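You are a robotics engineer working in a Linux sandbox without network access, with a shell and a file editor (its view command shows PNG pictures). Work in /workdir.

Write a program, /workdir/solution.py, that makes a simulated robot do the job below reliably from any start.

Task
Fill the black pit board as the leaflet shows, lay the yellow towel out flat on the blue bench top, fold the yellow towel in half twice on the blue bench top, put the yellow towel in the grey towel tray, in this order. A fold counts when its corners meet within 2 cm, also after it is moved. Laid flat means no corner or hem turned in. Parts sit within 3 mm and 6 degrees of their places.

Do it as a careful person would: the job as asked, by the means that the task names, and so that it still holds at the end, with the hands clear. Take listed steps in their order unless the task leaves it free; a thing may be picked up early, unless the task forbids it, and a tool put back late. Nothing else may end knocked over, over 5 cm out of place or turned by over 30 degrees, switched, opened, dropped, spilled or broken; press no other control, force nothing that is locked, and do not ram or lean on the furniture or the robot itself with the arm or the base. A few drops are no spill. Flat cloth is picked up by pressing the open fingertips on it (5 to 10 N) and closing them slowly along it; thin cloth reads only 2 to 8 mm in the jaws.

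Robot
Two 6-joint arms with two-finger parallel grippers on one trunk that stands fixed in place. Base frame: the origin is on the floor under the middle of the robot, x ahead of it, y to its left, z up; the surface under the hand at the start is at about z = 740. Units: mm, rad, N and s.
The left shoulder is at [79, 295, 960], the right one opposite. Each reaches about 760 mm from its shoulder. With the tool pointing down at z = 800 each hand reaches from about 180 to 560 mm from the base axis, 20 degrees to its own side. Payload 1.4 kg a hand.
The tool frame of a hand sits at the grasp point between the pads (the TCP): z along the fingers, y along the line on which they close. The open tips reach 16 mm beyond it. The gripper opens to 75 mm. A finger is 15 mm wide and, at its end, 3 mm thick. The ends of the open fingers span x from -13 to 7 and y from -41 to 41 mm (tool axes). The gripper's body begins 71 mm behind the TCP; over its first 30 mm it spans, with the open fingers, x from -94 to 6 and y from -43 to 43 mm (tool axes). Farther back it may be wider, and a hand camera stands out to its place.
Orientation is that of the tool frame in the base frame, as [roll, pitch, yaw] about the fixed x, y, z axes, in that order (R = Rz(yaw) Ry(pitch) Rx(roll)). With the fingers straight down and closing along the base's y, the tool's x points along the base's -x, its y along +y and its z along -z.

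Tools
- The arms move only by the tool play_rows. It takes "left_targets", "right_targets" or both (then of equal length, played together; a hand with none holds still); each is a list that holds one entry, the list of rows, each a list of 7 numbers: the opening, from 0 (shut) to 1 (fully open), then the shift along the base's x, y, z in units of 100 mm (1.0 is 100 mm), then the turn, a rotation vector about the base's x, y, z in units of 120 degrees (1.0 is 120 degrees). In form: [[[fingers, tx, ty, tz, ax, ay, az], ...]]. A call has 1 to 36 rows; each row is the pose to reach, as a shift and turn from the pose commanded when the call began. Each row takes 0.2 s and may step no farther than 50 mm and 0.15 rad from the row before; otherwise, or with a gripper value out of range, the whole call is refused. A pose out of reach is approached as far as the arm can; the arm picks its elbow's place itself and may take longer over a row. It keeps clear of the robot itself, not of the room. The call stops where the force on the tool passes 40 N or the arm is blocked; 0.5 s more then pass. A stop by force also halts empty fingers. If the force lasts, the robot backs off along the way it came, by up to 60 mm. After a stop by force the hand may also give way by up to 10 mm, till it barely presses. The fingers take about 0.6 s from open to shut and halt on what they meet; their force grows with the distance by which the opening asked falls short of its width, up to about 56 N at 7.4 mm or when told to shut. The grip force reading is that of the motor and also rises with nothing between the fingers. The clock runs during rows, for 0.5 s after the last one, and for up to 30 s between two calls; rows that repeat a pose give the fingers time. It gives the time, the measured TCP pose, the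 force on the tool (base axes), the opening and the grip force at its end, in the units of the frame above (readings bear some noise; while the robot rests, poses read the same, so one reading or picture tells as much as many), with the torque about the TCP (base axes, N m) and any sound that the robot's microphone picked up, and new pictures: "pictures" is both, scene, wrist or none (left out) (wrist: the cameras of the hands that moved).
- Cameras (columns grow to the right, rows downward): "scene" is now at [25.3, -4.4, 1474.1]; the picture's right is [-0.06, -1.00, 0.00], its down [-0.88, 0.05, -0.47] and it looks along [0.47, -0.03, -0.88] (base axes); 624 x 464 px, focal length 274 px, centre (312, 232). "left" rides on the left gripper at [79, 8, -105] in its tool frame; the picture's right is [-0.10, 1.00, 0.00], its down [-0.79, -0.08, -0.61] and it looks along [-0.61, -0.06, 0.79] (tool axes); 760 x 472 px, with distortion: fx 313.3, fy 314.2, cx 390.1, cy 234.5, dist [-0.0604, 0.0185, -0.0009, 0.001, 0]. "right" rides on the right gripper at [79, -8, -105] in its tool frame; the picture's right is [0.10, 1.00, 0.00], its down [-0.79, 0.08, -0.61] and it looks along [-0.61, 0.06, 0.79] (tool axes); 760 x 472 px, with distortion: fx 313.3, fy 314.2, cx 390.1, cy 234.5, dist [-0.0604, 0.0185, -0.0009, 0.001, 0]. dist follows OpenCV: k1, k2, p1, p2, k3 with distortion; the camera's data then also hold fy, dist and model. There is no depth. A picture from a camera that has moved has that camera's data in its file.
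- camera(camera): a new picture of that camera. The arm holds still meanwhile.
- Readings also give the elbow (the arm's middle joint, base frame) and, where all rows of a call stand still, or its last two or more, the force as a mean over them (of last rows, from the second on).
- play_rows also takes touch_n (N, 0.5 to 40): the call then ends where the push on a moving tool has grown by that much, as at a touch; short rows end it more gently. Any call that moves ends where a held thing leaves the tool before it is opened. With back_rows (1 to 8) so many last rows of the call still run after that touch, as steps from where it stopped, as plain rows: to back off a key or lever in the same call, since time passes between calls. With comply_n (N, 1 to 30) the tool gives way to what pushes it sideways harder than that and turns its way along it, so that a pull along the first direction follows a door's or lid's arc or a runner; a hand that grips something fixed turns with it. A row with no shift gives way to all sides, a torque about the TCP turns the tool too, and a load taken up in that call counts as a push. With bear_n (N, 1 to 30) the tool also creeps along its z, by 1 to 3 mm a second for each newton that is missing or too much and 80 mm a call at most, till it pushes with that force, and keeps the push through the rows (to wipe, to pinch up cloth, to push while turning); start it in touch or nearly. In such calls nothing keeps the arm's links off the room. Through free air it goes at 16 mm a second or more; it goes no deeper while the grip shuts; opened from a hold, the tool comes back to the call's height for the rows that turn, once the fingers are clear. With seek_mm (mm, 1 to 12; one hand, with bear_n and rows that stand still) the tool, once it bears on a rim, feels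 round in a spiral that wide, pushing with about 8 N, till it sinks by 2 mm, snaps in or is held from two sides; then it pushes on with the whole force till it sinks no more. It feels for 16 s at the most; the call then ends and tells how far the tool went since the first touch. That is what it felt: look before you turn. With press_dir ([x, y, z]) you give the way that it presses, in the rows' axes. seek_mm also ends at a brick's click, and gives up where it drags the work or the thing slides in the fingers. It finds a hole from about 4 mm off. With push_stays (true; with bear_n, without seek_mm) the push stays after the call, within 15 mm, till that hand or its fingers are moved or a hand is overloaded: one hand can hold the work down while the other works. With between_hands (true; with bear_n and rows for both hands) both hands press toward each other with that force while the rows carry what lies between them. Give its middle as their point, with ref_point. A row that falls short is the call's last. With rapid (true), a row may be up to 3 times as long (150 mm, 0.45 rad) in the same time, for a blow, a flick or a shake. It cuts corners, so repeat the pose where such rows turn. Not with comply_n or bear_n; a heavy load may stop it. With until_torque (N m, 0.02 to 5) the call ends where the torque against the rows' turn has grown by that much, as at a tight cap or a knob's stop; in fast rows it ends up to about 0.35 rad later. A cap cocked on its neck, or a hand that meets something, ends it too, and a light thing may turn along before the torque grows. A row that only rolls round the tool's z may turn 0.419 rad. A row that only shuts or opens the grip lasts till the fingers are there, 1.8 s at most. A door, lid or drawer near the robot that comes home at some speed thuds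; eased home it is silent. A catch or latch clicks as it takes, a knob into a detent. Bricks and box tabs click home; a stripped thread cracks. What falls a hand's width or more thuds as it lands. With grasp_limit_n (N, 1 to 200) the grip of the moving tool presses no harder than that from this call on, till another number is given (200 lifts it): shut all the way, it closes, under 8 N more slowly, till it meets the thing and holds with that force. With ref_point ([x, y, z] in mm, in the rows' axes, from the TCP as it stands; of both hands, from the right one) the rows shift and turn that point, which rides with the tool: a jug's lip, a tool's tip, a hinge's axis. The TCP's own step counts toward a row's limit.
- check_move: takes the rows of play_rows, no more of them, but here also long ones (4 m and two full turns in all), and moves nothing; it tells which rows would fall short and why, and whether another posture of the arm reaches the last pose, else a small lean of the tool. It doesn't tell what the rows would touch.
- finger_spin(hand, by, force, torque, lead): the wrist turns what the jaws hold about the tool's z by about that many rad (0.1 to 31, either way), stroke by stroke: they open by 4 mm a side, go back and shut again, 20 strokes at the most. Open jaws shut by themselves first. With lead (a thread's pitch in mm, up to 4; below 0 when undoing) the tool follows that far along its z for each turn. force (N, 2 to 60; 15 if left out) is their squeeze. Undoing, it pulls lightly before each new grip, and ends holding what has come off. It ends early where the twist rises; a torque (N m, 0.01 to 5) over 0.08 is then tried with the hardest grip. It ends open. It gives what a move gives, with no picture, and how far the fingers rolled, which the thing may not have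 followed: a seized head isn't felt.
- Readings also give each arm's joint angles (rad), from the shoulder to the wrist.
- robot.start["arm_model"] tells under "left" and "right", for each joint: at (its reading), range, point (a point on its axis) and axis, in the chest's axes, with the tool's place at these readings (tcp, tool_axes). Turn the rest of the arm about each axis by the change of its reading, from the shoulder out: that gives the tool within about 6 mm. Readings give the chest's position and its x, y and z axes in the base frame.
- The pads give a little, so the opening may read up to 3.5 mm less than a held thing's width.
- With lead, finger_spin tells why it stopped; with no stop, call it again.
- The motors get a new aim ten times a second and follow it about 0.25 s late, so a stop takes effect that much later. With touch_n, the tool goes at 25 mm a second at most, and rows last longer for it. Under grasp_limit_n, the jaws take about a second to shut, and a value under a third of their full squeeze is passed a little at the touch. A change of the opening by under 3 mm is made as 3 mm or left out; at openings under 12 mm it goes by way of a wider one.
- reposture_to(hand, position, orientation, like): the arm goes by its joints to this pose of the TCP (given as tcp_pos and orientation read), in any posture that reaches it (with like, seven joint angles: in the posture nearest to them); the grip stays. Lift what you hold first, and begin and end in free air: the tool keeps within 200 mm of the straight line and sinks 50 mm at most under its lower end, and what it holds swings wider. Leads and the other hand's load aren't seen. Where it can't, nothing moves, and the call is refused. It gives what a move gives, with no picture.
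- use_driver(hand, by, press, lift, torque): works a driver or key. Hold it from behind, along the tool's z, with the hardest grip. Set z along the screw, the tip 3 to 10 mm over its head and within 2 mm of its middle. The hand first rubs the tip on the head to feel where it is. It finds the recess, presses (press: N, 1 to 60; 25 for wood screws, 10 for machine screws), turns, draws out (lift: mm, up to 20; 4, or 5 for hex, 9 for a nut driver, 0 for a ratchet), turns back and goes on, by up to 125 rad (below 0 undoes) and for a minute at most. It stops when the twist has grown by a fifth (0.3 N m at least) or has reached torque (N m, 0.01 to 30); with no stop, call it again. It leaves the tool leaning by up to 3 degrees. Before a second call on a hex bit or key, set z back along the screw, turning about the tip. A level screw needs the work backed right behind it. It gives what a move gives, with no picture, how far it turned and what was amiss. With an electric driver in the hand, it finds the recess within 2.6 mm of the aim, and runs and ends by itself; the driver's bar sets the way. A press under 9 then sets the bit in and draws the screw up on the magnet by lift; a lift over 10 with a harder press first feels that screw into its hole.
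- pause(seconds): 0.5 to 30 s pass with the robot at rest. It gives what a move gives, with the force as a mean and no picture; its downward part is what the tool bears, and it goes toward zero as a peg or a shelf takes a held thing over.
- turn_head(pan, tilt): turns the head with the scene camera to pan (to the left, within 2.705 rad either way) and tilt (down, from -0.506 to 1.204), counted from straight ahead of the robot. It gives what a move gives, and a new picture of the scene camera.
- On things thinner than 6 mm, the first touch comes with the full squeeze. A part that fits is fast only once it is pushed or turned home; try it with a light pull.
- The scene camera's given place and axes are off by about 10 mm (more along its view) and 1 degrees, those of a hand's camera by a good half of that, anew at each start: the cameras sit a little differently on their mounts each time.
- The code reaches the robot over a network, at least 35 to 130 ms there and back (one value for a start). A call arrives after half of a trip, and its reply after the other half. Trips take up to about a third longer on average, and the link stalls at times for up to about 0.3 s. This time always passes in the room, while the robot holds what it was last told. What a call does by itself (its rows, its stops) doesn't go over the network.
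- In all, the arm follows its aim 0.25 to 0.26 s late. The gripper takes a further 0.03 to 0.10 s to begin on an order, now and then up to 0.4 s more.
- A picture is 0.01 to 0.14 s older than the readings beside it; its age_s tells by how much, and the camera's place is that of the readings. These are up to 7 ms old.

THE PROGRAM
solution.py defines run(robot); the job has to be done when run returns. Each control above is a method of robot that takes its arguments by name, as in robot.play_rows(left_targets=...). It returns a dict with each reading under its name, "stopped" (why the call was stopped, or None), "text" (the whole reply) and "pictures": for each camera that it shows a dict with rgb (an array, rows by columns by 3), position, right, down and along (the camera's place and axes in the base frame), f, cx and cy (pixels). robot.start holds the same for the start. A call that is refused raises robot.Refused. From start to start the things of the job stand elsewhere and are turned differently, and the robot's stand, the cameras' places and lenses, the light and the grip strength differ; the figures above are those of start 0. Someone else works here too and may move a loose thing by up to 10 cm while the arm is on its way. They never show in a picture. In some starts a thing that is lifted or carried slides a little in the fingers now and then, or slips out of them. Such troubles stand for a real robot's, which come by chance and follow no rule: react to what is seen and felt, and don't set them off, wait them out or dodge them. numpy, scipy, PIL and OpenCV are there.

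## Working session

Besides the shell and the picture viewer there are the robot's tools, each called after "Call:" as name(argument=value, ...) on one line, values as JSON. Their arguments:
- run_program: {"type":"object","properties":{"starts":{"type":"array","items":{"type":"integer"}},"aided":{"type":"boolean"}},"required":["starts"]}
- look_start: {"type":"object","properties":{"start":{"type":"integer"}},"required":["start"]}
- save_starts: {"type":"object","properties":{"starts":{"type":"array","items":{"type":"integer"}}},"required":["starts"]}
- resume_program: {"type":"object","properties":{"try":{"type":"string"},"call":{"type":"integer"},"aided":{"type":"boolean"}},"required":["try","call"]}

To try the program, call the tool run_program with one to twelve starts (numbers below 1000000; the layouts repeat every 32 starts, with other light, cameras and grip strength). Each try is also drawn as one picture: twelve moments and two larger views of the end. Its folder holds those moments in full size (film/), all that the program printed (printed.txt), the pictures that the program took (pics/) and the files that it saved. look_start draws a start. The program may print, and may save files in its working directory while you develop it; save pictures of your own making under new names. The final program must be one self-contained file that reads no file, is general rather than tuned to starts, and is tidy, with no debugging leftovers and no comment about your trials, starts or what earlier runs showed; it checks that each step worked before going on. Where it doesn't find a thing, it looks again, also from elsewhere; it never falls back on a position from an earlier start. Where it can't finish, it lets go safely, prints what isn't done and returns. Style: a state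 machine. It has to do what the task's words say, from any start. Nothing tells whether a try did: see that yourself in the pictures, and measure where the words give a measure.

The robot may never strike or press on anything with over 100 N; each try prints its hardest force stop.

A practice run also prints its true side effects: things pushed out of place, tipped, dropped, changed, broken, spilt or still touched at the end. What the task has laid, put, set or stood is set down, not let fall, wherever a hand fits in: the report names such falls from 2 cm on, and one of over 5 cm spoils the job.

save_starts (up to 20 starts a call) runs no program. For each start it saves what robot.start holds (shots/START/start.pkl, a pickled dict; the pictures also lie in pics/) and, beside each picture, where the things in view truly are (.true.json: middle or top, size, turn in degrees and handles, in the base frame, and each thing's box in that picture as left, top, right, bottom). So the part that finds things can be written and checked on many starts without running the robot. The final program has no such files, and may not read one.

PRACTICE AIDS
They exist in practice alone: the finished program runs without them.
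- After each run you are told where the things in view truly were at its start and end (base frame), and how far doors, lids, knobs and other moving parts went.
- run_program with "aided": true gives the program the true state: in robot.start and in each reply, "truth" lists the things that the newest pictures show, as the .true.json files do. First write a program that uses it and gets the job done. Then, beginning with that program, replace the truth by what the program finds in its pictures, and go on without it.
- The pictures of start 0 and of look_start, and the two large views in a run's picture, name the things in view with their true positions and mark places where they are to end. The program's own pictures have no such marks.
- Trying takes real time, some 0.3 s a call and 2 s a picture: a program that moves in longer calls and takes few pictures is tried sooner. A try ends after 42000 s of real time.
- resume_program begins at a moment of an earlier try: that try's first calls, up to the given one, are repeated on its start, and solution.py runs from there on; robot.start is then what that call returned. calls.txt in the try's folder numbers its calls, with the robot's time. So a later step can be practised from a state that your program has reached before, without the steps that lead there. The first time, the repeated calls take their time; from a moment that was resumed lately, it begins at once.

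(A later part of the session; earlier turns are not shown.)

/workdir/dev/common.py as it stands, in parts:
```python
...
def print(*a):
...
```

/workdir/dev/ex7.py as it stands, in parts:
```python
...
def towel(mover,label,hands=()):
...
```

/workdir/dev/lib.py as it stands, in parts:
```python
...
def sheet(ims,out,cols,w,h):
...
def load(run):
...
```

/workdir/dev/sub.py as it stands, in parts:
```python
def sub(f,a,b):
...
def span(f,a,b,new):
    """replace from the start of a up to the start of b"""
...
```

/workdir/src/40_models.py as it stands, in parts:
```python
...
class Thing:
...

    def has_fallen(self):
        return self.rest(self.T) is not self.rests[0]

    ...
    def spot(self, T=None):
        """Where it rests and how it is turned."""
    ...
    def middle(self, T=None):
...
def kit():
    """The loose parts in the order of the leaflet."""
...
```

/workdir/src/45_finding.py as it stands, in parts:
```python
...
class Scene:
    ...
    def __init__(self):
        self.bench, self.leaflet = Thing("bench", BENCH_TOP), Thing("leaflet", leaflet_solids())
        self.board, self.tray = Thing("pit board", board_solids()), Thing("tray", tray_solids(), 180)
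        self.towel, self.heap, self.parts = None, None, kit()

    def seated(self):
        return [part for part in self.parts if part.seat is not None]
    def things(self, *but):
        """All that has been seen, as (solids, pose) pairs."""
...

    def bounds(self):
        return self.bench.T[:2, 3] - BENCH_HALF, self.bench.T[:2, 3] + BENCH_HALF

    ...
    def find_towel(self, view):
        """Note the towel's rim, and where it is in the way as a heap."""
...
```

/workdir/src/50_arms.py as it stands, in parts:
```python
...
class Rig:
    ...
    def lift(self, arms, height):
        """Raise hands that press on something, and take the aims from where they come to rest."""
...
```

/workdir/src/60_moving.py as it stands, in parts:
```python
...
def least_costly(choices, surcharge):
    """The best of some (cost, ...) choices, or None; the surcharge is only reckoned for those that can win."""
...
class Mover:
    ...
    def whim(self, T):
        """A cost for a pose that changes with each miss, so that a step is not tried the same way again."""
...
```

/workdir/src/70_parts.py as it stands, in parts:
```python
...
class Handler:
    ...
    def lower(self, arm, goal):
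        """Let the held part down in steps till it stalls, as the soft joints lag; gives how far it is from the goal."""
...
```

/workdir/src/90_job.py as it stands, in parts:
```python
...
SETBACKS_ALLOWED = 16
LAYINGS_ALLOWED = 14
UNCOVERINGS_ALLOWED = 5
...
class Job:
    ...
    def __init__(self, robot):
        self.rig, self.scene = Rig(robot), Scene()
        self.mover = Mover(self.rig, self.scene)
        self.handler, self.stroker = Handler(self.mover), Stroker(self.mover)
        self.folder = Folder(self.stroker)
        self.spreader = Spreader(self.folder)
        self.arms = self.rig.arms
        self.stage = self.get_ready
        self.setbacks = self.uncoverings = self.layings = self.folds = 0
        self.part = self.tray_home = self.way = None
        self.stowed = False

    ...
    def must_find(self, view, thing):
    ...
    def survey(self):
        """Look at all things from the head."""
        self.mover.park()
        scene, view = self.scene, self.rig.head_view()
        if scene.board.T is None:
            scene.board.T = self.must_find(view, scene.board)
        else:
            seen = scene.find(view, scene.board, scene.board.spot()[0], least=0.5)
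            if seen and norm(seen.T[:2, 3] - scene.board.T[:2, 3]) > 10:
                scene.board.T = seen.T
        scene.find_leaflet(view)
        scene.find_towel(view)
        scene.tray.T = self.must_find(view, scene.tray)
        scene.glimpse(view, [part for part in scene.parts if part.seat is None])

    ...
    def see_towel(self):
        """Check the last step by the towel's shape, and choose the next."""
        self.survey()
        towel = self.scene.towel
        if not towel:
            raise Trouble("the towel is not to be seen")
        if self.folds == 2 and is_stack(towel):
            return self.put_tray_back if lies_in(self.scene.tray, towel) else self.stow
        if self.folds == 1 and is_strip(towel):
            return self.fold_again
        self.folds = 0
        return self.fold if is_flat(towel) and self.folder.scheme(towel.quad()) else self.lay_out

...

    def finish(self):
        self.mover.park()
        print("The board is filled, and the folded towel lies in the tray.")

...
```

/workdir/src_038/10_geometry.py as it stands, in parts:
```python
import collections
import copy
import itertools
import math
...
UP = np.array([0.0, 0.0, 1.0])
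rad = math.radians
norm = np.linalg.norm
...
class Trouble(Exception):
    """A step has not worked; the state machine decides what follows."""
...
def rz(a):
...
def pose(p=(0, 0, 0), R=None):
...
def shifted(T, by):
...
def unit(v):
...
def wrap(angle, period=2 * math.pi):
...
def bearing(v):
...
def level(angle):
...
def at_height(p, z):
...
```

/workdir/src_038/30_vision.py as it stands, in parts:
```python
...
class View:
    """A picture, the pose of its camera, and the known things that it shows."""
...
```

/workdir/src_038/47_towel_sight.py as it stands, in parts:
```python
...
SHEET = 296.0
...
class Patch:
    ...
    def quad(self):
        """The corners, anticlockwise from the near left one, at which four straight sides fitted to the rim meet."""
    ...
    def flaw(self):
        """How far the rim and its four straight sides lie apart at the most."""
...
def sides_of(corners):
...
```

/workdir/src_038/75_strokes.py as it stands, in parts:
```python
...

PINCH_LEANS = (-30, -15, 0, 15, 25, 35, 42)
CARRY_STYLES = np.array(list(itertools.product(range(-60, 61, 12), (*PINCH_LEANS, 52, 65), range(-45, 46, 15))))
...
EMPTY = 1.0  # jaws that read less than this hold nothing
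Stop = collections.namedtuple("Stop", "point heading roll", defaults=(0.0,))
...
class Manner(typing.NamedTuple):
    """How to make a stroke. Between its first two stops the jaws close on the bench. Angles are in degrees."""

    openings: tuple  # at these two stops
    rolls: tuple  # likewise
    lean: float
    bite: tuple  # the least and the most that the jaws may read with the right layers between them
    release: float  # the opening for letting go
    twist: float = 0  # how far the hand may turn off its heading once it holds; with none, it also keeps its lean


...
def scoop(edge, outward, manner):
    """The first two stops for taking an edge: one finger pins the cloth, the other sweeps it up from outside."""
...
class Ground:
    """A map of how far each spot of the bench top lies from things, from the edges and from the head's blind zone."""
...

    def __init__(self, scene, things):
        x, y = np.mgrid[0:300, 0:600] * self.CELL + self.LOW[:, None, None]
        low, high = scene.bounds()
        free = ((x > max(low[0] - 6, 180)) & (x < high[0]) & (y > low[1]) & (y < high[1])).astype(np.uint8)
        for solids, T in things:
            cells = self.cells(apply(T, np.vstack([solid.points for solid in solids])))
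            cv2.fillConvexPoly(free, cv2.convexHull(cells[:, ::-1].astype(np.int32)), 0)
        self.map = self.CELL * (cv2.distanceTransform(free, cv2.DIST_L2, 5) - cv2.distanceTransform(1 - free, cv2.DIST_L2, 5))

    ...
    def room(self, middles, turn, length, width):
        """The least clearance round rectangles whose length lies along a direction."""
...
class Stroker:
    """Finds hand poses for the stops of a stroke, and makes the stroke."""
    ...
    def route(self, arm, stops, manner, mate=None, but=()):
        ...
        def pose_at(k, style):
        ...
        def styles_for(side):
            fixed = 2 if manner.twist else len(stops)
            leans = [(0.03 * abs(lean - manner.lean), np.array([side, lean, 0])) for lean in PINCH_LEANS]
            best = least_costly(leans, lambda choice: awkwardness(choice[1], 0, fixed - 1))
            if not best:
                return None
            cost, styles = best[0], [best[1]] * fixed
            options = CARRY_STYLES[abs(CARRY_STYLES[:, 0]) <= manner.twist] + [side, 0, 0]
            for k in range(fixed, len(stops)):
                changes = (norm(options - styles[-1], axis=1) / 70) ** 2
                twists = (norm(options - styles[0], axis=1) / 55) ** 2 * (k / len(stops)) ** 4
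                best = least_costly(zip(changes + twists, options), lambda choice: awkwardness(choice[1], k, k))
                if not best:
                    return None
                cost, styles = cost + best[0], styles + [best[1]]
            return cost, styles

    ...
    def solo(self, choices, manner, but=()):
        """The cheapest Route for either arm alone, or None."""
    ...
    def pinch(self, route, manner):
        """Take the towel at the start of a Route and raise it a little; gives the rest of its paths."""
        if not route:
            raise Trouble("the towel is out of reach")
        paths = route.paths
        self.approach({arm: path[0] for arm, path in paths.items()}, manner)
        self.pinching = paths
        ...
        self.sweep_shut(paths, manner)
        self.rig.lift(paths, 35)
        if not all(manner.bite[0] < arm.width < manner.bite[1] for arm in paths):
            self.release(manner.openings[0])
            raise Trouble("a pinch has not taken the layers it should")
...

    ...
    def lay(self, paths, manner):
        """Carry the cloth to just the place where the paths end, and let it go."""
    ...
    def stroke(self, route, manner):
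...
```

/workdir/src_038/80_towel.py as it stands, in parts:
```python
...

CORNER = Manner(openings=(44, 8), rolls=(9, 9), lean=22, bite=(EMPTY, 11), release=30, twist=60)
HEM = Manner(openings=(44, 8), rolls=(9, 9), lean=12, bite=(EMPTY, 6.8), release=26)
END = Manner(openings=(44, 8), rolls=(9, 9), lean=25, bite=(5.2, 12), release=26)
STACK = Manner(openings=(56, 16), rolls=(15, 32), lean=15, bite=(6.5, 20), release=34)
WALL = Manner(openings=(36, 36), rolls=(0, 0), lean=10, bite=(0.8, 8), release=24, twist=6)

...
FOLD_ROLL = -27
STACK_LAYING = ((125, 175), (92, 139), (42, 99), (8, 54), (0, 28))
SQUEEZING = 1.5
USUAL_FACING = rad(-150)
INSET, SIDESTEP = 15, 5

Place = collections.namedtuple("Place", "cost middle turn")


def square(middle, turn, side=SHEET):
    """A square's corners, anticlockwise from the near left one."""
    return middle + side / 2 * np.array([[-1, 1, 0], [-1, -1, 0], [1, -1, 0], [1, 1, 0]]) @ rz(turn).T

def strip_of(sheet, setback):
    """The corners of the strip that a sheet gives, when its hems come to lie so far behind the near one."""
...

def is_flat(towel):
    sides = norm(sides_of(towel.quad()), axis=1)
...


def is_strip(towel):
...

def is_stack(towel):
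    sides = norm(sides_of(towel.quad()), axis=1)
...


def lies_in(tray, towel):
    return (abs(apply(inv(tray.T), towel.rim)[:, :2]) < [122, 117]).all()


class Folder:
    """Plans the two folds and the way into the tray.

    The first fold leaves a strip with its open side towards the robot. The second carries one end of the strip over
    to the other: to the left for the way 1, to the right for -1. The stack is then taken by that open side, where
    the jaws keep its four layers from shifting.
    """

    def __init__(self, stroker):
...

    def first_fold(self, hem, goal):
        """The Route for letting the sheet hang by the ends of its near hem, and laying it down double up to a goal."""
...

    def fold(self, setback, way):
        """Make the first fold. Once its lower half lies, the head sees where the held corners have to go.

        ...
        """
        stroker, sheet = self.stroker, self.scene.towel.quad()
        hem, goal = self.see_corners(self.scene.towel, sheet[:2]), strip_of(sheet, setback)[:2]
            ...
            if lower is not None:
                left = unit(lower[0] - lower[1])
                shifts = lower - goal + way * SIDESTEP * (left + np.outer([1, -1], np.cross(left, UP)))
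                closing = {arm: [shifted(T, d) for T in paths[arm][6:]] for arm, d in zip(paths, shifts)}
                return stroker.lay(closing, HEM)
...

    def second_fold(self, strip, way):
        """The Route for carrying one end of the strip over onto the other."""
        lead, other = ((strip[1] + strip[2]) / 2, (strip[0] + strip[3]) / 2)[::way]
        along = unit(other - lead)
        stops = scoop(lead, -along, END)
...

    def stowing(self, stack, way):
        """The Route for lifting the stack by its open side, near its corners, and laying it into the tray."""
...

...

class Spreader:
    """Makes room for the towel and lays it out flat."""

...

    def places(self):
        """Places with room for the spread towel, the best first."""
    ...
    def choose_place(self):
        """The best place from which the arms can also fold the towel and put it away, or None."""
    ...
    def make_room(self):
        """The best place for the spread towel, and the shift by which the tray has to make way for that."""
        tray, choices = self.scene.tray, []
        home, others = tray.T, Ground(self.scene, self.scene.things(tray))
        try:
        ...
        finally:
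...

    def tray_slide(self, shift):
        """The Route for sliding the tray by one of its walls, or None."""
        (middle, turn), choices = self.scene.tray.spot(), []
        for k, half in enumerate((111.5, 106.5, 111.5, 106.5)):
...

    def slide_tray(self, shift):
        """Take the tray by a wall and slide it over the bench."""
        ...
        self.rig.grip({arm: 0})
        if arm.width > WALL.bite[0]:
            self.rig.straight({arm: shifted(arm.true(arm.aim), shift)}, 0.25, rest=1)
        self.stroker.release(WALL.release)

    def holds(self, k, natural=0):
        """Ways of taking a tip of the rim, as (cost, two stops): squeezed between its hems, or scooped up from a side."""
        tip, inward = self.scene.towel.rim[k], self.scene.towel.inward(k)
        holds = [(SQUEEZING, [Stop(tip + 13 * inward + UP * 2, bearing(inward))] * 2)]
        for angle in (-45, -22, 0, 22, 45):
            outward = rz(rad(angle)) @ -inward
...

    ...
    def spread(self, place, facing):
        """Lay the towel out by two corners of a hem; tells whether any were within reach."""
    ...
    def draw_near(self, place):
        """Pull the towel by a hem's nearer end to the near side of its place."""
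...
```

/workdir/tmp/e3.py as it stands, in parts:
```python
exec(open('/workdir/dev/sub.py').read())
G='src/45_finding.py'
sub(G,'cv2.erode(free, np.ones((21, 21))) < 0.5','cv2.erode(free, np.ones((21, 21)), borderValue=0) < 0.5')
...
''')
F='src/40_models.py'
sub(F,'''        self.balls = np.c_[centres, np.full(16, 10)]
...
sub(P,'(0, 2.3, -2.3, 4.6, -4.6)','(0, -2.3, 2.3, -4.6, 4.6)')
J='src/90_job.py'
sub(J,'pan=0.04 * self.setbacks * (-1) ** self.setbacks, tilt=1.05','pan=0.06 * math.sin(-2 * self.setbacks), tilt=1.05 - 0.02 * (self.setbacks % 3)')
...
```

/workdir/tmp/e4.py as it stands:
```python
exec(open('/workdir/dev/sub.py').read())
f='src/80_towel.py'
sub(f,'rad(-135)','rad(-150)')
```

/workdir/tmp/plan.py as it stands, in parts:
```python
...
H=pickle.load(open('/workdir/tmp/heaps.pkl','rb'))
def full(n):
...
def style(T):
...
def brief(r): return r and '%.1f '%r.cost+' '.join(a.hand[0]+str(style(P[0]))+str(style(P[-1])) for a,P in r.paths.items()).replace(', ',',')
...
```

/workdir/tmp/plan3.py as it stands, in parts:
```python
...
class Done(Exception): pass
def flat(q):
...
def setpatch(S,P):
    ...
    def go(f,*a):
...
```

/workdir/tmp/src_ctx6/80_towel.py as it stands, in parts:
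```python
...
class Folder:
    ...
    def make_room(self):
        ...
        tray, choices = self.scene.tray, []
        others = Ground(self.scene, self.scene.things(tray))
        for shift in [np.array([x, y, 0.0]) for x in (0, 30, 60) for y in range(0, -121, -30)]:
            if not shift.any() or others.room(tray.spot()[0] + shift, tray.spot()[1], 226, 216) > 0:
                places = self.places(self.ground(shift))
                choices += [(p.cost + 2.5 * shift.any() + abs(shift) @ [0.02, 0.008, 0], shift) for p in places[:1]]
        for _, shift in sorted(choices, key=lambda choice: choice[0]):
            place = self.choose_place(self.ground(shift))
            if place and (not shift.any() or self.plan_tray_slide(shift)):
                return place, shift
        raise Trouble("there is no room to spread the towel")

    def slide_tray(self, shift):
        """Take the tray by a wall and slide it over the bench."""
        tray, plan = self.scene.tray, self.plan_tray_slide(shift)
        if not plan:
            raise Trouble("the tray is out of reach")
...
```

```bash
cd /workdir; for s in 352 353 359 369 377 378 372; do echo "== $s"; grep -hE '#[0-9]+ (>|draw_near|slide_tray|PRINT)' runs/038_start$s/log.txt | sed 's/np.float64//g; s/, /,/g; s/array//g' | awk '{printf "%s %s %s %s %s; ", $2,$3,$4,$6,($4=="PRINT"?$5" "$7" "$8" "$9:"")} END {print ""}'; done; cat tmp/plan.py | head -40; cat dev/sub.py
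```

```text
== 352
338.0 #290 >lay_out 0.387 ; 358.6 #298 slide_tray 0. ; 361.9 #300 >lay_out 0.386 ; 405.0 #320 >lay_out 0.952 ; 443.2 #340 >fold 0.988 ; 480.4 #364 >fold_again 0.511 ; 501.7 #375 PRINT a Setback: pinch has not; 506.6 #378 >fold_again 0.505 ; 538.7 #394 >stow 0.269 ; 572.4 #411 >lay_out 0.300 ; 589.2 #421 slide_tray -1.1 ; 592.6 #423 >lay_out 0.296 ; 
== 353
377.6 #334 >lay_out 0.368 ; 401.1 #345 draw_near a ; 401.1 #345 PRINT a Setback: pinch has not; 406.0 #348 >lay_out 0.409 ; 442.1 #361 draw_near  ; 446.0 #363 >lay_out 0.617 ; 488.8 #383 >lay_out 0.932 ; 525.9 #403 >fold 0.992 ; 563.3 #427 >fold_again 0.516 ; 594.6 #443 >stow 0.273 ; 626.4 #460 >put_tray_back 0.271 ; 644.7 #471 PRINT board The is filled,and the; 
== 359
345.4 #296 >lay_out 0.367 ; 367.3 #304 slide_tray 0. ; 370.5 #306 >lay_out 0.366 ; 399.9 #320 PRINT a Setback: pinch has not; 404.8 #323 >lay_out 0.388 ; 432.0 #334 draw_near a ; 432.0 #334 PRINT a Setback: pinch has not; 436.4 #337 >lay_out 0.398 ; 490.2 #358 >fold 0.985 ; 533.4 #382 >fold_again 0.513 ; 564.7 #398 >stow 0.264 ; 595.7 #415 >put_tray_back 0.275 ; 614.2 #425 slide_tray -3.1 ; 617.6 #427 >put_tray_back 0.272 ; 637.1 #438 PRINT board The is filled,and the; 
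== 369
415.1 #348 >lay_out 0.392 ; 434.9 #356 slide_tray 0. ; 438.4 #358 >lay_out 0.392 ; 484.0 #378 >lay_out 0.855 ; 524.4 #398 >fold 0.999 ; 563.4 #422 >fold_again 0.526 ; 599.2 #438 >stow 0.283 ; 629.7 #455 >lay_out 0.257 ; 645.6 #465 slide_tray 79.4 ; 649.0 #467 >lay_out 0.256 ; 
== 377
365.3 #294 >lay_out 0.401 ; 385.3 #302 slide_tray 0. ; 388.9 #304 >lay_out 0.399 ; 438.8 #324 >lay_out 0.942 ; 485.0 #344 >fold 0.969 ; 521.8 #368 >fold_again 0.509 ; 553.4 #384 >stow 0.260 ; 583.7 #401 >lay_out 0.314 ; 600.4 #411 slide_tray -1.6 ; 604.1 #413 >lay_out 0.312 ; 
== 378
6.1 #7 PRINT the Setback: pit board is; 390.6 #330 >lay_out 0.373 ; 414.9 #338 slide_tray 0. ; 418.4 #340 >lay_out 0.373 ; 471.7 #360 >fold 0.997 ; 515.9 #384 >fold_again 0.526 ; 543.3 #400 >stow 0.287 ; 580.7 #416 >lay_out 0.267 ; 597.8 #426 slide_tray -4.8 ; 601.0 #428 >lay_out 0.267 ; 
== 372
335.6 #291 >lay_out 0.335 ; 380.0 #311 >lay_out 0.892 ; 440.6 #331 >lay_out 0.899 ; 506.7 #351 >lay_out 0.846 ; 563.2 #371 >lay_out 0.748 ; 617.9 #391 >lay_out 0.711 ; 688.8 #411 >lay_out 0.645 ; 691.4 #413 PRINT done: Not the towel is; 
exec(open('/workdir/dev/fake.py').read())
H=pickle.load(open('/workdir/tmp/heaps.pkl','rb'))
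def full(n):
    M=world(n);S=M.scene;used=[]
    for p in S.parts:
        s=[q for q in p.seats if not any(norm(q-u)<1 for u in used)][0];used.append(s);p.seat=pose(s)
    if S.tray.T is None: S.tray.T=S.tray.at({13:[600,-480],29:[560,-480],9:[640,-280],20:[705,-289]}[n],0)
    p,t,pk,T=max([h for k,h in H.items() if k%32==n],key=lambda h:h[2]);S.find_towel(View(p,T))
    S.towel.rim+= [*(np.array(t['own_corners'][1][:2])-S.towel.rim[cdist(S.towel.rim[:,:2],[t['own_corners'][1][:2]]).argmin(),:2]),0]
    return M
def style(T):
    h=bearing(np.cross(T[:3,1],UP));return round(math.degrees(h)),round(math.degrees(math.asin(T[:3,2]@level(h)))),round(math.degrees(math.asin(T[2,1])))
def brief(r): return r and '%.1f '%r.cost+' '.join(a.hand[0]+str(style(P[0]))+str(style(P[-1])) for a,P in r.paths.items()).replace(', ',',')
if __name__=='__main__':
  for n in map(int,sys.argv[1:] or range(32)):
    M=full(n);F=Folder(Stroker(M));P=Spreader(F);t0=time.time()
    try: place,shift=P.make_room()
    except Trouble as e: print(n,e,'%.0fs'%(time.time()-t0));continue
    M.scene.tray.T=shifted(M.scene.tray.T,shift);t1=time.time()-t0
    q=square(place.middle,place.turn);c,sb,way=F.scheme(q);ahead=level(place.turn);strip=q[[0,1,1,0]]+np.outer([0,0,150,150],ahead)+sb*ahead
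    stack=np.where(np.array([1,0,0,1])[:,None]==(way>0),strip,(strip+strip[[1,0,3,2]])/2)
    _,a,b=M.scene.towel.hems()[0];s=P.spreading(a,b,place)
    print(n,'%.0fs'%t1,place.middle[:2].astype(int),round(math.degrees(place.turn)),shift[:2].astype(int) if shift.any() else '',sb,way,'|1: %.1f'%F.first_fold(q,sb,way).cost,'|2:',brief(F.second_fold(strip,way)),'|3:',brief(F.stowing(stack,way)),'|s',s and '%.1f'%s.cost,flush=True)
def sub(f,a,b):
    f='/workdir/'+f;s=open(f).read();assert s.count(a)==1,(f,s.count(a),a);open(f,'w').write(s.replace(a,b))
def span(f,a,b,new):
    """replace from the start of a up to the start of b"""
    f='/workdir/'+f;s=open(f).read();assert s.count(a)==1,(f,s.count(a),a);i=s.index(a);j=s.index(b,i+1) if b else len(s);open(f,'w').write(s[:i]+new+s[j:])
```

```bash
cd /workdir; python - <<'P'
exec(open('dev/sub.py').read())
f='src/75_strokes.py'
sub(f,'''    twist: float = 0  # how far the hand may turn off its heading once it holds; with none, it also keeps its lean
''','''    free: bool = False  # whether the hand may turn and tilt as suits the arm, once it holds
''')
sub(f,"fixed = 2 if manner.twist else len(stops)","fixed = 2 if manner.free else len(stops)")
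sub(f,"            options = CARRY_STYLES[abs(CARRY_STYLES[:, 0]) <= manner.twist] + [side, 0, 0]\n","            options = CARRY_STYLES + [side, 0, 0]\n")
sub(f,'''            leans = [(0.03 * abs(lean - manner.lean), np.array([side, lean, 0])) for lean in PINCH_LEANS]
''','''            leans = [np.array([side, lean, 0]) for lean in PINCH_LEANS]
            leans = [(0.03 * abs(style[1] - manner.lean) + self.mover.whim(pose_at(0, style)), style) for style in leans]
''')
sub(f,'''        self.rig.lift(paths, 35)
        if not all(manner.bite[0] < arm.width < manner.bite[1] for arm in paths):
''','''        bitten = all(manner.bite[0] < arm.width < manner.bite[1] for arm in paths)
        self.rig.lift(paths, 35)
        if not bitten or any(arm.width < EMPTY for arm in paths):
''')
f='src/80_towel.py'
sub(f,"release=30, twist=60)","release=30, free=True)")
sub(f,"release=24, twist=6)","release=24)")
span(f,"STACK_LAYING =","Place = ",'''USUAL_FACING = rad(-150)
INSET = 15

# Where the upper corners go in the first fold, from the lower ones (ahead, left). They are set aside because they
# become the inner layer, which has the shorter way round the second fold.
CORNER_OFFSETS = np.array([[-0.5, 8.5, 0], [-9.5, 8.5, 0]])
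DRAWING_HEIGHT = 52

''')
span(f,"class Folder:","    def __init__",'''class Folder:
    """Plans the two folds and the way into the tray.

    The first fold leaves a strip with its open side towards the robot. The second carries the strip's right end over
    to the left one, so that the stack's closed nose faces the tray.
    """

''')
span(f,"    def fold(self, setback, way):","        stroker, sheet =",'''    def fold(self, setback):
        """Make the first fold. Once its lower half lies, the head sees where the held corners have to go."""
''')
sub(f,'''                left = unit(lower[0] - lower[1])
                shifts = lower - goal + way * SIDESTEP * (left + np.outer([1, -1], np.cross(left, UP)))
''','''                shifts = lower - goal + CORNER_OFFSETS @ rz(bearing(lower[0] - lower[1]) - math.pi / 2).T
''')
sub(f,'''    def second_fold(self, strip, way):
        """The Route for carrying one end of the strip over onto the other."""
        lead, other = ((strip[1] + strip[2]) / 2, (strip[0] + strip[3]) / 2)[::way]
''','''    def second_fold(self, strip):
        """The Route for carrying the strip's right end over onto the left one."""
        lead, other = (strip[1] + strip[2]) / 2, (strip[0] + strip[3]) / 2
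''')
span(f,"    def stowing(self","class Spreader",'''    def stowing(self, stack, tray):
        """The Route for taking the stack by its nose and drawing it over the rim of the tray at some pose.

        The stack trails behind a hand that keeps its tilt, and never hangs: that keeps its layers from shifting.
        """
        outward, start = unit(np.cross(sides_of(stack)[1], UP)), stack.mean(0)
        taking = scoop((stack[1] + stack[2]) / 2, outward, STACK)
        (tips, heading, roll), (middle, turn), choices = taking[1], self.scene.tray.spot(tray), []
        lead, direct = (tips - start) @ outward, bearing(middle - start)
        for quarter, askew, steering in itertools.product((-1, 0, 1), (0, -10, 10, -20, 20), (1, 0.6, 0.2)):
            swing = wrap(turn - direct, math.pi / 2) + quarter * math.pi / 2 + rad(askew)
            final, ease = level(direct + swing), norm(middle - start) / 3
            track, bearings = curve(start, start + ease * outward, middle - ease * final, middle + 5 * final)
            turns = wrap(bearings - bearing(outward))
            turns += (1 - steering) * (np.linspace(0, turns[-1], len(turns)) - turns)
            heights = np.r_[0, np.full(len(turns) - 3, DRAWING_HEIGHT), 40, 20]
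            points = track + lead * np.array([level(way) for way in bearings]) + np.outer(heights, UP)
            stops = taking + [Stop(point, heading + turn, roll) for point, turn in zip(points[1:], turns[1:])]
            if abs(swing) < rad(70):
                choices.append((abs(swing) * 1.5 + abs(askew) / 15 + 1.5 * (1 - steering), stops))
        return self.stroker.solo(choices, STACK)

    def finishing(self, strip):
        """What the second fold and the way into the tray cost together."""
        fold, middles = self.second_fold(strip), (strip + strip[[1, 0, 3, 2]]) / 2
        stack = np.array([strip[0], middles[1], middles[2], strip[3]])
        stow = fold and self.stowing(stack, self.scene.tray_home)
        return fold.cost + stow.cost if stow else math.inf

    def scheme(self, sheet):
        """The best (cost, setback) for folding a sheet that lies flat, or None."""
        setbacks = [(abs(strip_of(sheet, s)[:2, 0].mean() - 360) / 80, s) for s in (0, 37, 74, 111, 148)]

        def effort(choice):
            strip = strip_of(sheet, choice[1])
            later = self.finishing(strip)
            first = later < math.inf and self.first_fold(sheet[:2], strip[:2])
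            return (first.cost + later) / 3 if first else math.inf

        return least_costly(setbacks, effort)


''')
sub(f,'''def is_flat(towel):''','''def curve(*controls):
    """Points along a cubic Bezier curve, and its bearing at each."""
    t = np.array([0, 0.1, 0.25, 0.4, 0.55, 0.7, 0.82, 0.92, 1])[:, None]
    a, b, c, d = controls
    first, second = ((1 - t) ** 2 * p + 2 * t * (1 - t) * q + t**2 * r for p, q, r in ((a, b, c), (b, c, d)))
    return first + t * (second - first), np.array([bearing(way) for way in second - first])


def is_flat(towel):''')
sub(f,'''as (cost, two stops): squeezed between its hems, or scooped up from a side."""
        tip, inward = self.scene.towel.rim[k], self.scene.towel.inward(k)
        holds = [(SQUEEZING, [Stop(tip + 13 * inward + UP * 2, bearing(inward))] * 2)]
''','''as (cost, two stops); the natural one is square to a hem."""
        tip, inward, holds = self.scene.towel.rim[k], self.scene.towel.inward(k), []
''')
sub(f,'Ways of taking a tip','Ways of scooping up a tip')
P
cat > tmp/plan4.py <<'P'
exec(open('/workdir/tmp/plan3.py').read().split("if __name__=='__main__':\n  for n in map(int,sys.argv[1:]):")[0])
for n in map(int,sys.argv[1:]):
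    p,t,pk,T=max([h for k,h in H.items() if k%32==n],key=lambda h:h[2])
    M=full(n);K=Stroker(M);F=Folder(K);P=Spreader(F);S=M.scene;t0=time.time();S.find_towel(View(p,T));S.tray_home=S.tray.T
    tr=(S.tray.spot()[0][:2].astype(int),round(math.degrees(wrap(S.tray.spot()[1],math.pi/2))))
    try: place,shift=P.make_room()
    except Trouble as e: print(n,tr,e,'%.0fs'%(time.time()-t0),flush=True);continue
    t1=time.time();q=square(place.middle,place.turn);setpatch(S,flat(q));c,sb=F.scheme(q);strip=strip_of(q,sb);m=(strip+strip[[1,0,3,2]])/2;stack=np.array([strip[0],m[1],m[2],strip[3]])
    print(n,tr,'%.0fs'%(t1-t0),place.middle[:2].astype(int),round(math.degrees(place.turn)),shift[:2].astype(int) if shift.any() else '',sb,'|2',brief(F.second_fold(strip)),'|3',brief(F.stowing(stack,S.tray_home)),(S.tray_home[:2,3]-stack.mean(0)[:2]).astype(int),flush=True)
P
grep -n "def wrap" -A4 src/10_geometry.py; grep -n "def level" -A3 src/10_geometry.py; (timeout 560 python tmp/plan4.py $(seq 0 2 31) > tmp/o1.txt 2>&1 &) ; timeout 560 python tmp/plan4.py $(seq 1 2 31) > tmp/o2.txt 2>&1; sleep 5; sort -n tmp/o1.txt tmp/o2.txt | sed 's/array//'
```

```text
88:def wrap(angle, period=2 * math.pi):
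89-    return (angle + period / 2) % period - period / 2
90-
91-
92-def bearing(v):
96:def level(angle):
97-    return np.array([math.cos(angle), math.sin(angle), 0.0])
98-
99-
                                                                         ^^^^
                                                                         ^^^^
    t1=time.time();q=square(place.middle,place.turn);setpatch(S,flat(q));c,sb=F.scheme(q);strip=strip_of(q,sb);m=(strip+strip[[1,0,3,2]])/2;stack=np.([strip[0],m[1],m[2],strip[3]])
    t1=time.time();q=square(place.middle,place.turn);setpatch(S,flat(q));c,sb=F.scheme(q);strip=strip_of(q,sb);m=(strip+strip[[1,0,3,2]])/2;stack=np.([strip[0],m[1],m[2],strip[3]])
  File "/workdir/tmp/plan4.py", line 8, in <module>
  File "/workdir/tmp/plan4.py", line 8, in <module>
0 (([ 479, -251]), -13) 2s [445 -40] -20 [   0 -120] 37 |2 2.2 l(-20,42,9)(-20,42,-55) |3 0.6 r(-20,15,15)(-13,15,32) [  43 -293]
Traceback (most recent call last):
Traceback (most recent call last):
TypeError: cannot unpack non-iterable NoneType object
TypeError: cannot unpack non-iterable NoneType object
1 (([ 567, -243]), 1) 1s [465  40] 0  37 |2 0.5 l(0,42,9)(0,42,-55) |3 1.1 r(0,25,15)(1,25,32) [ 139 -357]
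2 (([ 550, -452]), -24) 4s [ 415 -210] 0 [  0 -90] 74 |2 0.4 r(0,35,9)(0,35,-55) |3 2.5 r(0,35,15)(-24,35,32) [ 135 -316]
3 (([ 554, -218]), 31) 6s [435  30] 0 [  0 -90] 74 |2 1.7 l(0,42,9)(0,42,-55) |3 1.1 r(0,35,15)(31,35,32) [ 119 -322]
4 (([ 545, -379]), -18) 2s [455 -40] -10  37 |2 1.7 l(-10,42,9)(-10,42,-55) |3 1.4 r(-10,25,15)(-18,25,32) [ 113 -418]
5 (([ 558, -325]), 3) 1s [485 -20] -10  0 |2 0.5 l(-10,42,9)(-10,42,-55) |3 1.0 r(-10,35,15)(3,35,32) [ 133 -390]
6 (([ 523, -279]), 5) 1s [435  30] 0  74 |2 1.0 l(0,42,9)(0,42,-55) |3 0.3 r(0,15,15)(5,15,32) [  88 -383]
```

```bash
cd /workdir; head -30 src/10_geometry.py; python - <<'P'
exec(open('dev/sub.py').read())
sub('src/10_geometry.py',"import collections\n","import collections\nimport contextlib\n")
sub('src/40_models.py','''    def has_fallen(self):''','''    @contextlib.contextmanager
    def supposed(self, T):
        """Plan as if it had another pose."""
        actual, self.T = self.T, T
        try:
            yield
        finally:
            self.T = actual

    def has_fallen(self):''')
f='src/80_towel.py'
sub(f,'''    def stowing(self, stack, tray):
        """The Route for taking the stack by its nose and drawing it over the rim of the tray at some pose.
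''','''    def stowing(self, stack):
        """The Route for taking the stack by its nose and drawing it over the rim into the tray.
''')
sub(f,"self.scene.tray.spot(tray), []","self.scene.tray.spot(), []")
sub(f,'''        stow = fold and self.stowing(stack, self.scene.tray_home)
''','''        with self.scene.tray.supposed(self.scene.tray_home):
            stow = fold and self.stowing(stack)
''')
sub(f,"mean() - 360)","mean() - 335)")
span(f,"        home, others = tray.T","    def tray_slide",'''        others = Ground(self.scene, self.scene.things(tray))
        for shift in [np.array([x, y, 0.0]) for x in (0, 30, 60, -60, -120) for y in range(0, -151, -30)]:
            with tray.supposed(shifted(tray.T, shift)):
                if not shift.any() or others.room(*tray.spot(), 226, 216) > 0:
                    effort = 2.5 * shift.any() + abs(shift) @ [0.02, 0.008, 0]
                    choices += [(place.cost + effort, shift) for place in self.places()[:1]]
        for _, shift in sorted(choices, key=lambda choice: choice[0]):
            if not shift.any() or self.tray_slide(shift):
                with tray.supposed(shifted(tray.T, shift)):
                    place = self.choose_place()
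                if place:
                    return place, shift
        raise Trouble("there is no room to spread the towel")

''')
f='src/75_strokes.py'
sub(f,"PINCH_LEANS = (-30, -15, 0, 15, 25, 35, 42)","PINCH_LEANS = {-30: 0, -15: 0, 0: 0, 15: 0, 25: 0, 35: 0.2, 42: 1.2}  # the wrist yields when it presses aslant")
span(f,"            leans = [np.array([side","            best = least_costly(leans",'''            leans = [(c + 0.03 * abs(lean - manner.lean), np.array([side, lean, 0])) for lean, c in PINCH_LEANS.items()]
            leans = [(c + self.mover.whim(pose_at(0, style)), style) for c, style in leans]
''')
P
sed -i 's/t1=time.time();q=square/S.tray.T=shifted(S.tray.T,shift);t1=time.time();q=square/; s/;stack=np.array(\[strip\[0\],m\[1\],m\[2\],strip\[3\]\])/;stack=np.array([strip[0],m[1],m[2],strip[3]]);f2=brief(F.second_fold(strip));S.tray.T=S.tray_home/; s/brief(F.second_fold(strip)),.|3./f2,"|3"/; s/F.stowing(stack,S.tray_home)/F.stowing(stack)/; s/tr=(S.tray.spot()\[0\]\[:2\].astype(int),/tr=(*S.tray.spot()[0][:2].astype(int).tolist(),/' tmp/plan4.py
(timeout 560 python tmp/plan4.py $(seq 0 2 31) > tmp/o1.txt 2>&1 &) ; timeout 560 python tmp/plan4.py $(seq 1 2 31) > tmp/o2.txt 2>&1; sleep 25; sort -n tmp/o1.txt tmp/o2.txt | tr -s ' '
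```

```text
import collections
import copy
import itertools
import math
import typing

import cv2
import numpy as np
from scipy.ndimage import gaussian_filter1d, maximum_filter1d
from scipy.optimize import least_squares
from scipy.sparse.csgraph import shortest_path
from scipy.spatial import ConvexHull
from scipy.spatial.distance import cdist
from scipy.spatial.transform import Rotation

BENCH = 740.0
BENCH_HALF = np.array([350.0, 650.0])
SIDE = {"left": 1, "right": -1}
OTHER = {"left": "right", "right": "left"}
UP = np.array([0.0, 0.0, 1.0])
rad = math.radians
norm = np.linalg.norm
inv = np.linalg.inv


class Trouble(Exception):
    """A step has not worked; the state machine decides what follows."""


# ---------------------------------------------------------------- geometry
0 (479, -251, -13) 2s [445 -40] -20 [ 0 -120] 37 |2 1.4 l(-20,35,9)(-20,35,-55) |3 0.6 r(-20,15,15)(-13,15,32) [ 43 -293]
1 (567, -243, 1) 1s [465 40] 0 0 |2 0.6 l(0,35,9)(0,35,-55) |3 1.5 r(0,25,15)(1,25,32) [ 176 -357]
2 (550, -452, -24) 4s [ 415 -210] 0 [ 0 -90] 74 |2 0.6 r(0,35,9)(0,35,-55) |3 2.7 r(0,35,15)(-24,35,32) [ 135 -316]
3 (554, -218, 31) 5s [435 30] 0 [ 0 -90] 37 |2 1.1 l(0,35,9)(0,35,-55) |3 1.1 r(0,35,15)(31,35,32) [ 156 -322]
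4 (545, -379, -18) 2s [455 -40] -10 37 |2 2.9 l(-10,42,9)(-10,42,-55) |3 1.4 r(-10,25,15)(-18,25,32) [ 113 -418]
5 (558, -325, 3) 1s [485 -20] -10 0 |2 1.4 l(-10,35,9)(-10,35,-55) |3 1.0 r(-10,25,15)(3,25,32) [ 133 -390]
6 (523, -279, 5) 1s [435 30] 0 37 |2 1.1 l(0,35,9)(0,35,-55) |3 0.6 r(0,15,15)(5,15,32) [ 125 -383]
7 (501, -254, 31) 2s [435 -50] -10 [ 0 -150] 37 |2 3.6 l(-10,42,9)(-10,42,-55) |3 0.9 r(-10,25,15)(31,25,32) [ 89 -283]
8 (555, -339, 19) 2s [435 -90] 20 [ 0 -30] 74 |2 1.4 r(20,35,9)(20,35,-55) |3 1.2 r(20,35,15)(19,35,32) [ 145 -318]
9 (640, -280, 0) 7s [435 20] 0 37 |2 1.5 l(0,35,9)(0,35,-55) |3 3.2 r(0,35,15)(0,35,32) [ 242 -374]
10 (533, -473, -3) 1s [ 435 -170] 0 37 |2 1.9 r(0,42,9)(0,42,-55) |3 1.7 r(0,35,15)(-3,35,32) [ 135 -377]
11 (545, -379, 17) 2s [415 -90] 10 74 |2 2.8 r(10,42,9)(10,42,-55) |3 1.3 r(10,35,15)(17,35,32) [ 142 -361]
12 (581, -256, 18) 2s [445 10] -10 [ 0 -60] 37 |2 0.5 l(-10,35,9)(-10,35,-55) |3 1.1 r(-10,35,15)(18,35,32) [ 159 -345]
13 (600, -480, 0) 2s [ 435 -190] 0 37 |2 1.0 r(0,35,9)(0,35,-55) |3 4.8 r(0,35,15)(-10,35,32) [ 202 -364]
14 (602, -335, -2) 2s [ 445 -120] 10 [ 0 -90] 37 |2 1.4 r(10,35,9)(10,35,-55) |3 2.8 r(10,35,15)(-2,35,32) [ 206 -281]
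15 (545, -389, 18) 2s [435 -40] -10 37 |2 2.5 l(-10,42,9)(-10,42,-55) |3 1.4 r(-10,35,15)(18,35,32) [ 133 -428]
16 (629, -397, 18) 2s [ 485 -130] 10 0 |2 0.7 r(10,35,9)(10,35,-55) |3 5.6 r(10,42,15)(-2,42,32) [ 229 -327]
17 (505, -389, -11) 3s [ 435 -160] 0 [ 0 -90] 37 |2 2.2 r(0,42,9)(0,42,-55) |3 1.2 r(0,25,15)(-11,25,32) [ 107 -303]
18 (571, -403, -20) 1s [455 -60] -10 0 |2 3.0 l(-10,42,9)(-10,42,-55) |3 2.3 r(-10,35,15)(-20,35,32) [ 176 -428]
19 (526, -254, 5) 11s [415 -20] -10 [-120 -90] 37 |2 2.3 l(-10,42,9)(-10,42,-55) |3 0.9 r(-10,25,15)(5,25,32) [ 134 -313]
20 (705, -289, 0) 3s [475 50] 0 0 |2 0.5 l(0,35,9)(0,35,-55) |3 5.9 r(0,42,15)(-10,42,32) [ 304 -413]
21 (470, -273, 5) 2s [405 -10] -10 [ 0 -60] 74 |2 1.5 l(-10,35,9)(-10,35,-55) |3 0.2 r(-10,15,15)(5,15,32) [ 52 -335]
22 (471, -247, -7) 2s [435 -40] -10 [ 0 -90] 37 |2 3.5 l(-10,42,9)(-10,42,-55) |3 0.6 r(-10,15,15)(-7,15,32) [ 59 -286]
23 (592, -311, -30) 4s [435 10] 0 37 |2 2.1 l(0,35,9)(0,35,-55) |3 2.8 r(0,25,15)(-30,25,32) [ 194 -395]
24 (570, -149, -17) 2s [435 180] 0 37 |2 0.0 l(0,25,9)(0,25,-55) |3 2.3 r(0,35,15)(-17,35,32) [ 172 -403]
25 (518, -211, 7) 3s [435 -30] 20 [ 0 -120] 74 |2 3.6 r(20,42,9)(20,42,-55) |3 0.5 r(20,15,15)(7,15,32) [ 108 -250]
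26 (439, -480, 7) 1s [ 405 -290] 0 [ 0 -120] 74 |2 0.2 r(0,25,9)(0,25,-55) |3 0.7 r(0,25,15)(7,25,32) [ 34 -264]
27 (584, -95, 4) 4s [435 210] 0 37 |2 0.0 l(0,25,9)(0,25,-55) |3 3.1 r(0,35,15)(4,35,32) [ 186 -379]
28 (539, -477, 15) 3s [ 405 -170] 0 74 |2 1.9 r(0,42,9)(0,42,-55) |3 3.1 r(0,35,15)(5,35,32) [ 134 -381]
29 (560, -480, 0) 3s [ 435 -180] 0 37 |2 1.2 r(0,35,9)(0,35,-55) |3 3.3 r(0,35,15)(-10,35,32) [ 162 -374]
30 (539, -184, 14) 1s [405 120] 0 74 |2 0.0 l(0,25,9)(0,25,-55) |3 0.5 r(0,25,15)(14,25,32) [ 134 -378]
31 (550, -401, -5) 2s [ 455 -130] 10 [ 0 -30] 37 |2 2.7 r(10,35,9)(10,35,-55) |3 1.6 r(10,35,15)(-5,35,32) [ 144 -337]
```

```bash
cd /workdir; ls runs/038_start352 | head -20; cat > tmp/t28.py <<'P'
exec(open('/workdir/dev/lib.py').read())
import glob
for d in sorted(glob.glob('/workdir/runs/03[678]_start*')):
    run=d.split('/')[-1]
    try: L=load(run)
    except Exception as e: continue
    last={};out=[]
    for n,(c,k,r,st) in enumerate(L):
        for t in r.get('truth',[]):
            nm=t['name']
            if nm in ('grey towel tray','black pit board','yellow towel') and 'centre' in t:
                p=np.array(t['centre'][:2])
                if nm in last and norm(p-last[nm][1])>25 and (nm!='yellow towel' or not any(o[0]=='y' for o in out)):
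                    out.append('%s %d-%d %s'%(nm.split()[0],last[nm][0],n+1,(p-last[nm][1]).astype(int)))
                last[nm]=(n+1,p)
    print(run,len(L),'; '.join(out),flush=True);del L
P
timeout 550 python tmp/t28.py
```

```text
calls.txt
film
film.png
log.pkl
log.txt
pics
printed.txt
solution.py
036_start320 415 grey 324-325 [   0 -116]; yellow 338-339 [154 -23]; grey 410-411 [ -3 107]
036_start321 359 
036_start323 436 yellow 365-366 [-134   55]
036_start324 417 yellow 320-321 [117  72]
036_start325 451 yellow 324-325 [-56  73]
036_start328 381 yellow 303-304 [-45  37]
036_start329 361 yellow 283-284 [-102   53]
036_start337 469 grey 370-371 [  1 -87]; yellow 416-417 [137  -3]
036_start340 490 yellow 408-409 [-45  45]
036_start342 513 grey 424-425 [  0 -85]; yellow 436-437 [-33  17]; grey 508-509 [ 0 76]
036_start347 223 
036_start350 430 yellow 340-341 [ 65 -32]
038_start352 423 grey 295-296 [   1 -117]; yellow 312-313 [177  -8]; grey 418-419 [ -2 109]
038_start353 471 yellow 357-358 [-103   58]
038_start354 433 
038_start356 376 
038_start359 438 grey 301-302 [   1 -144]; yellow 349-350 [143 -55]; grey 422-423 [ -8 134]
038_start361 538 
038_start369 467 grey 353-354 [  4 -83]; yellow 370-371 [177  -6]; grey 462-463 [-2 75]
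038_start372 413 yellow 303-304 [151  99]
038_start377 413 grey 299-300 [   2 -114]; yellow 316-317 [146 -21]; grey 408-409 [ -3 107]
038_start378 428 grey 335-336 [   4 -119]; yellow 352-353 [149 -50]; grey 423-424 [ -5 112]
038_start379 109 
038_start382 292 
```

```bash
cd /workdir; python - <<'P'
exec(open('dev/sub.py').read())
f='src/45_finding.py'
sub(f,'''        self.towel, self.heap, self.parts = None, None, kit()
''','''        self.towel, self.heap, self.parts = None, None, kit()
        self.tray_home, self.tray_touched = None, False
''')
sub(f,'''    def bounds(self):''','''    def note_tray(self, T):
        """Take note of the tray's pose. Its home goes along with it, unless it was the robot that moved it."""
        if not self.tray_touched:
            self.tray_home = T[:3, 3] + (0 if self.tray_home is None else self.way_home())
        self.tray.T, self.tray_touched = T, False

    def way_home(self):
        return at_height(self.tray_home - self.tray.T[:3, 3], 0)

    def bounds(self):''')
f='src/80_towel.py'
sub(f,"supposed(self.scene.tray_home)","supposed(shifted(self.scene.tray.T, self.scene.way_home()))")
sub(f,'''    def tray_slide(self, shift):''','''    def make_way(self, stack):
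        """The shift of the tray after which the stack can be drawn in, if possible its way home; or None."""
        tray, home = self.scene.tray, self.scene.way_home()
        others = Ground(self.scene, self.scene.things(tray))
        nearer = [np.array([x, y, 0.0]) for x in (0, -40, -80, -120) for y in (0, 40, -40, 80)]
        for shift in [home] * int(norm(home) > 20) + sorted(nearer, key=norm):
            with tray.supposed(shifted(tray.T, shift)):
                suits = (not shift.any() or others.room(*tray.spot(), 226, 216) > 0) and self.folder.stowing(stack)
            if suits and (not shift.any() or self.tray_slide(shift)):
                return shift
        return None

    def tray_slide(self, shift):''')
sub(f,'''        if arm.width > WALL.bite[0]:
''','''        if arm.width > WALL.bite[0]:
            self.scene.tray_touched = True
''')
span(f,"def is_stack(towel):","def lies_in",'''def is_stack(towel, slack=0):
    sides = norm(sides_of(towel.quad()), axis=1)
    fills = 0.23 < towel.area / SHEET**2 < 0.31 + slack / 500
    return fills and towel.flaw() < 16 + slack and abs(sides - 154).max() < 19 + slack


''')
f='src/90_job.py'
sub(f,"        self.part = self.tray_home = self.way = None\n","        self.part = None\n")
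sub(f,"scene.tray.T = self.must_find(view, scene.tray)","scene.note_tray(self.must_find(view, scene.tray))")
sub(f,"self.layings = self.folds = 0","self.strokes = self.folds = 0")
sub(f,"LAYINGS_ALLOWED = 14","STROKES_ALLOWED = 30")
span(f,"        if self.folds == 2 and is_stack(towel):","    def finish(self):",'''        self.strokes += 1
        if self.strokes > STROKES_ALLOWED:
            return self.give_up
        if self.folds == 2 and lies_in(self.scene.tray, towel) and is_stack(towel, slack=12):
            return self.put_tray_back
        if self.folds == 2 and is_stack(towel):
            return self.stow
        if self.folds == 1 and is_strip(towel):
            return self.fold_again
        self.folds = 0
        return self.fold if is_flat(towel) and self.folder.scheme(towel.quad()) else self.lay_out

    def lay_out(self):
        place, shift = self.spreader.make_room()
        if shift.any():
            self.spreader.slide_tray(shift)
        elif not self.spreader.spread(place, USUAL_FACING):
            self.spreader.draw_near(place)
        return self.see_towel

    def fold(self):
        self.folder.fold(self.folder.scheme(self.scene.towel.quad())[1])
        self.folds = 1
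        return self.see_towel

    def fold_again(self):
        route = self.folder.second_fold(self.scene.towel.quad())
        if not route:
            return self.lay_out
        self.stroker.stroke(route, END)
        self.folds = 2
        return self.see_towel

    def stow(self):
        stack = self.scene.towel.quad()
        shift = self.spreader.make_way(stack)
        if shift is None:
            return self.lay_out
        if shift.any():
            self.spreader.slide_tray(shift)
        else:
            paths = self.stroker.pinch(self.folder.stowing(stack), STACK)
            self.scene.tray_touched = True
            self.stroker.lay(paths, STACK)
        return self.see_towel

    def put_tray_back(self):
        if norm(self.scene.way_home()) > 20:
            self.spreader.slide_tray(self.scene.way_home())
            return self.see_towel
        self.stowed = True
        return self.check_board

''')
P
sed -i 's/S.tray_home=S.tray.T$/S.note_tray(S.tray.T);home=S.tray.T/; s/S.tray.T=S.tray_home/S.tray.T=home/; s/S.tray_home\[:2,3\]/home[:2,3]/' tmp/plan4.py; python tmp/plan4.py 0; cat dev/mock_towel.py; python dev/pics.py 2 038_start354:157 038_start354:159
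```

```text
0 (479, -251, -13) 2s [445 -40] -20 [   0 -120] 37 |2 1.4 l(-20,35,9)(-20,35,-55) |3 0.6 r(-20,15,15)(-13,15,32) [  43 -293]
"""mock_towel.py START: smoke test of the towel states with a scripted towel (needs the logged build)"""
import sys
src=open('/workdir/dev/mock.py').read().split("runpy.run_path")[0];exec(src)
exec(open('/workdir/tmp/plan.py').read().split("if __name__")[0].split('\n',1)[1])
G={};exec(compile(open('/workdir/solution.py').read(),'solution.py','exec'),G)
J=G['Job'](m);S=J.scene;W=full(START_%32).scene
for n in('bench','board','tray','leaflet'): getattr(S,n).T=getattr(W,n).T
for p,q in zip(S.parts,W.parts): p.seat=q.seat
def flat(q): return G['Patch'](np.vstack([q[k]+np.outer(np.linspace(0,1,150,endpoint=False),q[(k+1)%4]-q[k]) for k in range(4)]))
p,t,pk,T=max([h for k,h in H.items() if k%32==START_%32],key=lambda h:h[2]);cur=[G['Patch'].seen(G['View'](p,T),*S.bounds())];wid=[4]
G['Patch'].seen=staticmethod(lambda *a,**k:cur[0])
J.survey=lambda:(J.mover.park(),S.find_towel(None))
pr=m.play_rows
def play(**k):
    r=pr(**k)
    for h,a in m.arms.items(): a.width=max(a.width,wid[0]);r[h+'_gripper_width']=a.width
    return r
m.play_rows=play
d0=G['Stroker'].displacement;G['Stroker'].displacement=lambda s,a,p:(d0(s,a,p)[0]*0,0)
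def after(o,n,f,pre=None):
    g=getattr(o,n)
    def h(*a):
        if pre: pre(*a)
        r=g(*a);f(r,*a);return r
    setattr(o,n,h)
def setq(q): cur[0]=flat(q)
after(J.spreader,'slide_tray',lambda r,s:setattr(S.tray,'T',shifted(S.tray.T,s)))
after(J.spreader,'spread',lambda r,pl,f:r and setq(square(*pl[1:])));after(J.spreader,'draw_near',lambda r,pl:setq(square(*pl[1:],280)))
after(J.folder,'fold',lambda *a:wid.__setitem__(0,7),lambda sb,w:setq(strip_of(cur[0].quad(),sb)))
def half(r,*a):
    s=cur[0].quad()
    if wid[0]==7: wid[0]=10;setq(np.where(np.array([1,0,0,1])[:,None]==(J.way>0),s,(s+s[[1,0,3,2]])/2))
    else: setq(square(*S.tray.spot(),150))
after(J.stroker,'stroke',half)
J.check_board=lambda:J.finish;J.stage=J.see_towel;J.run()
2
```

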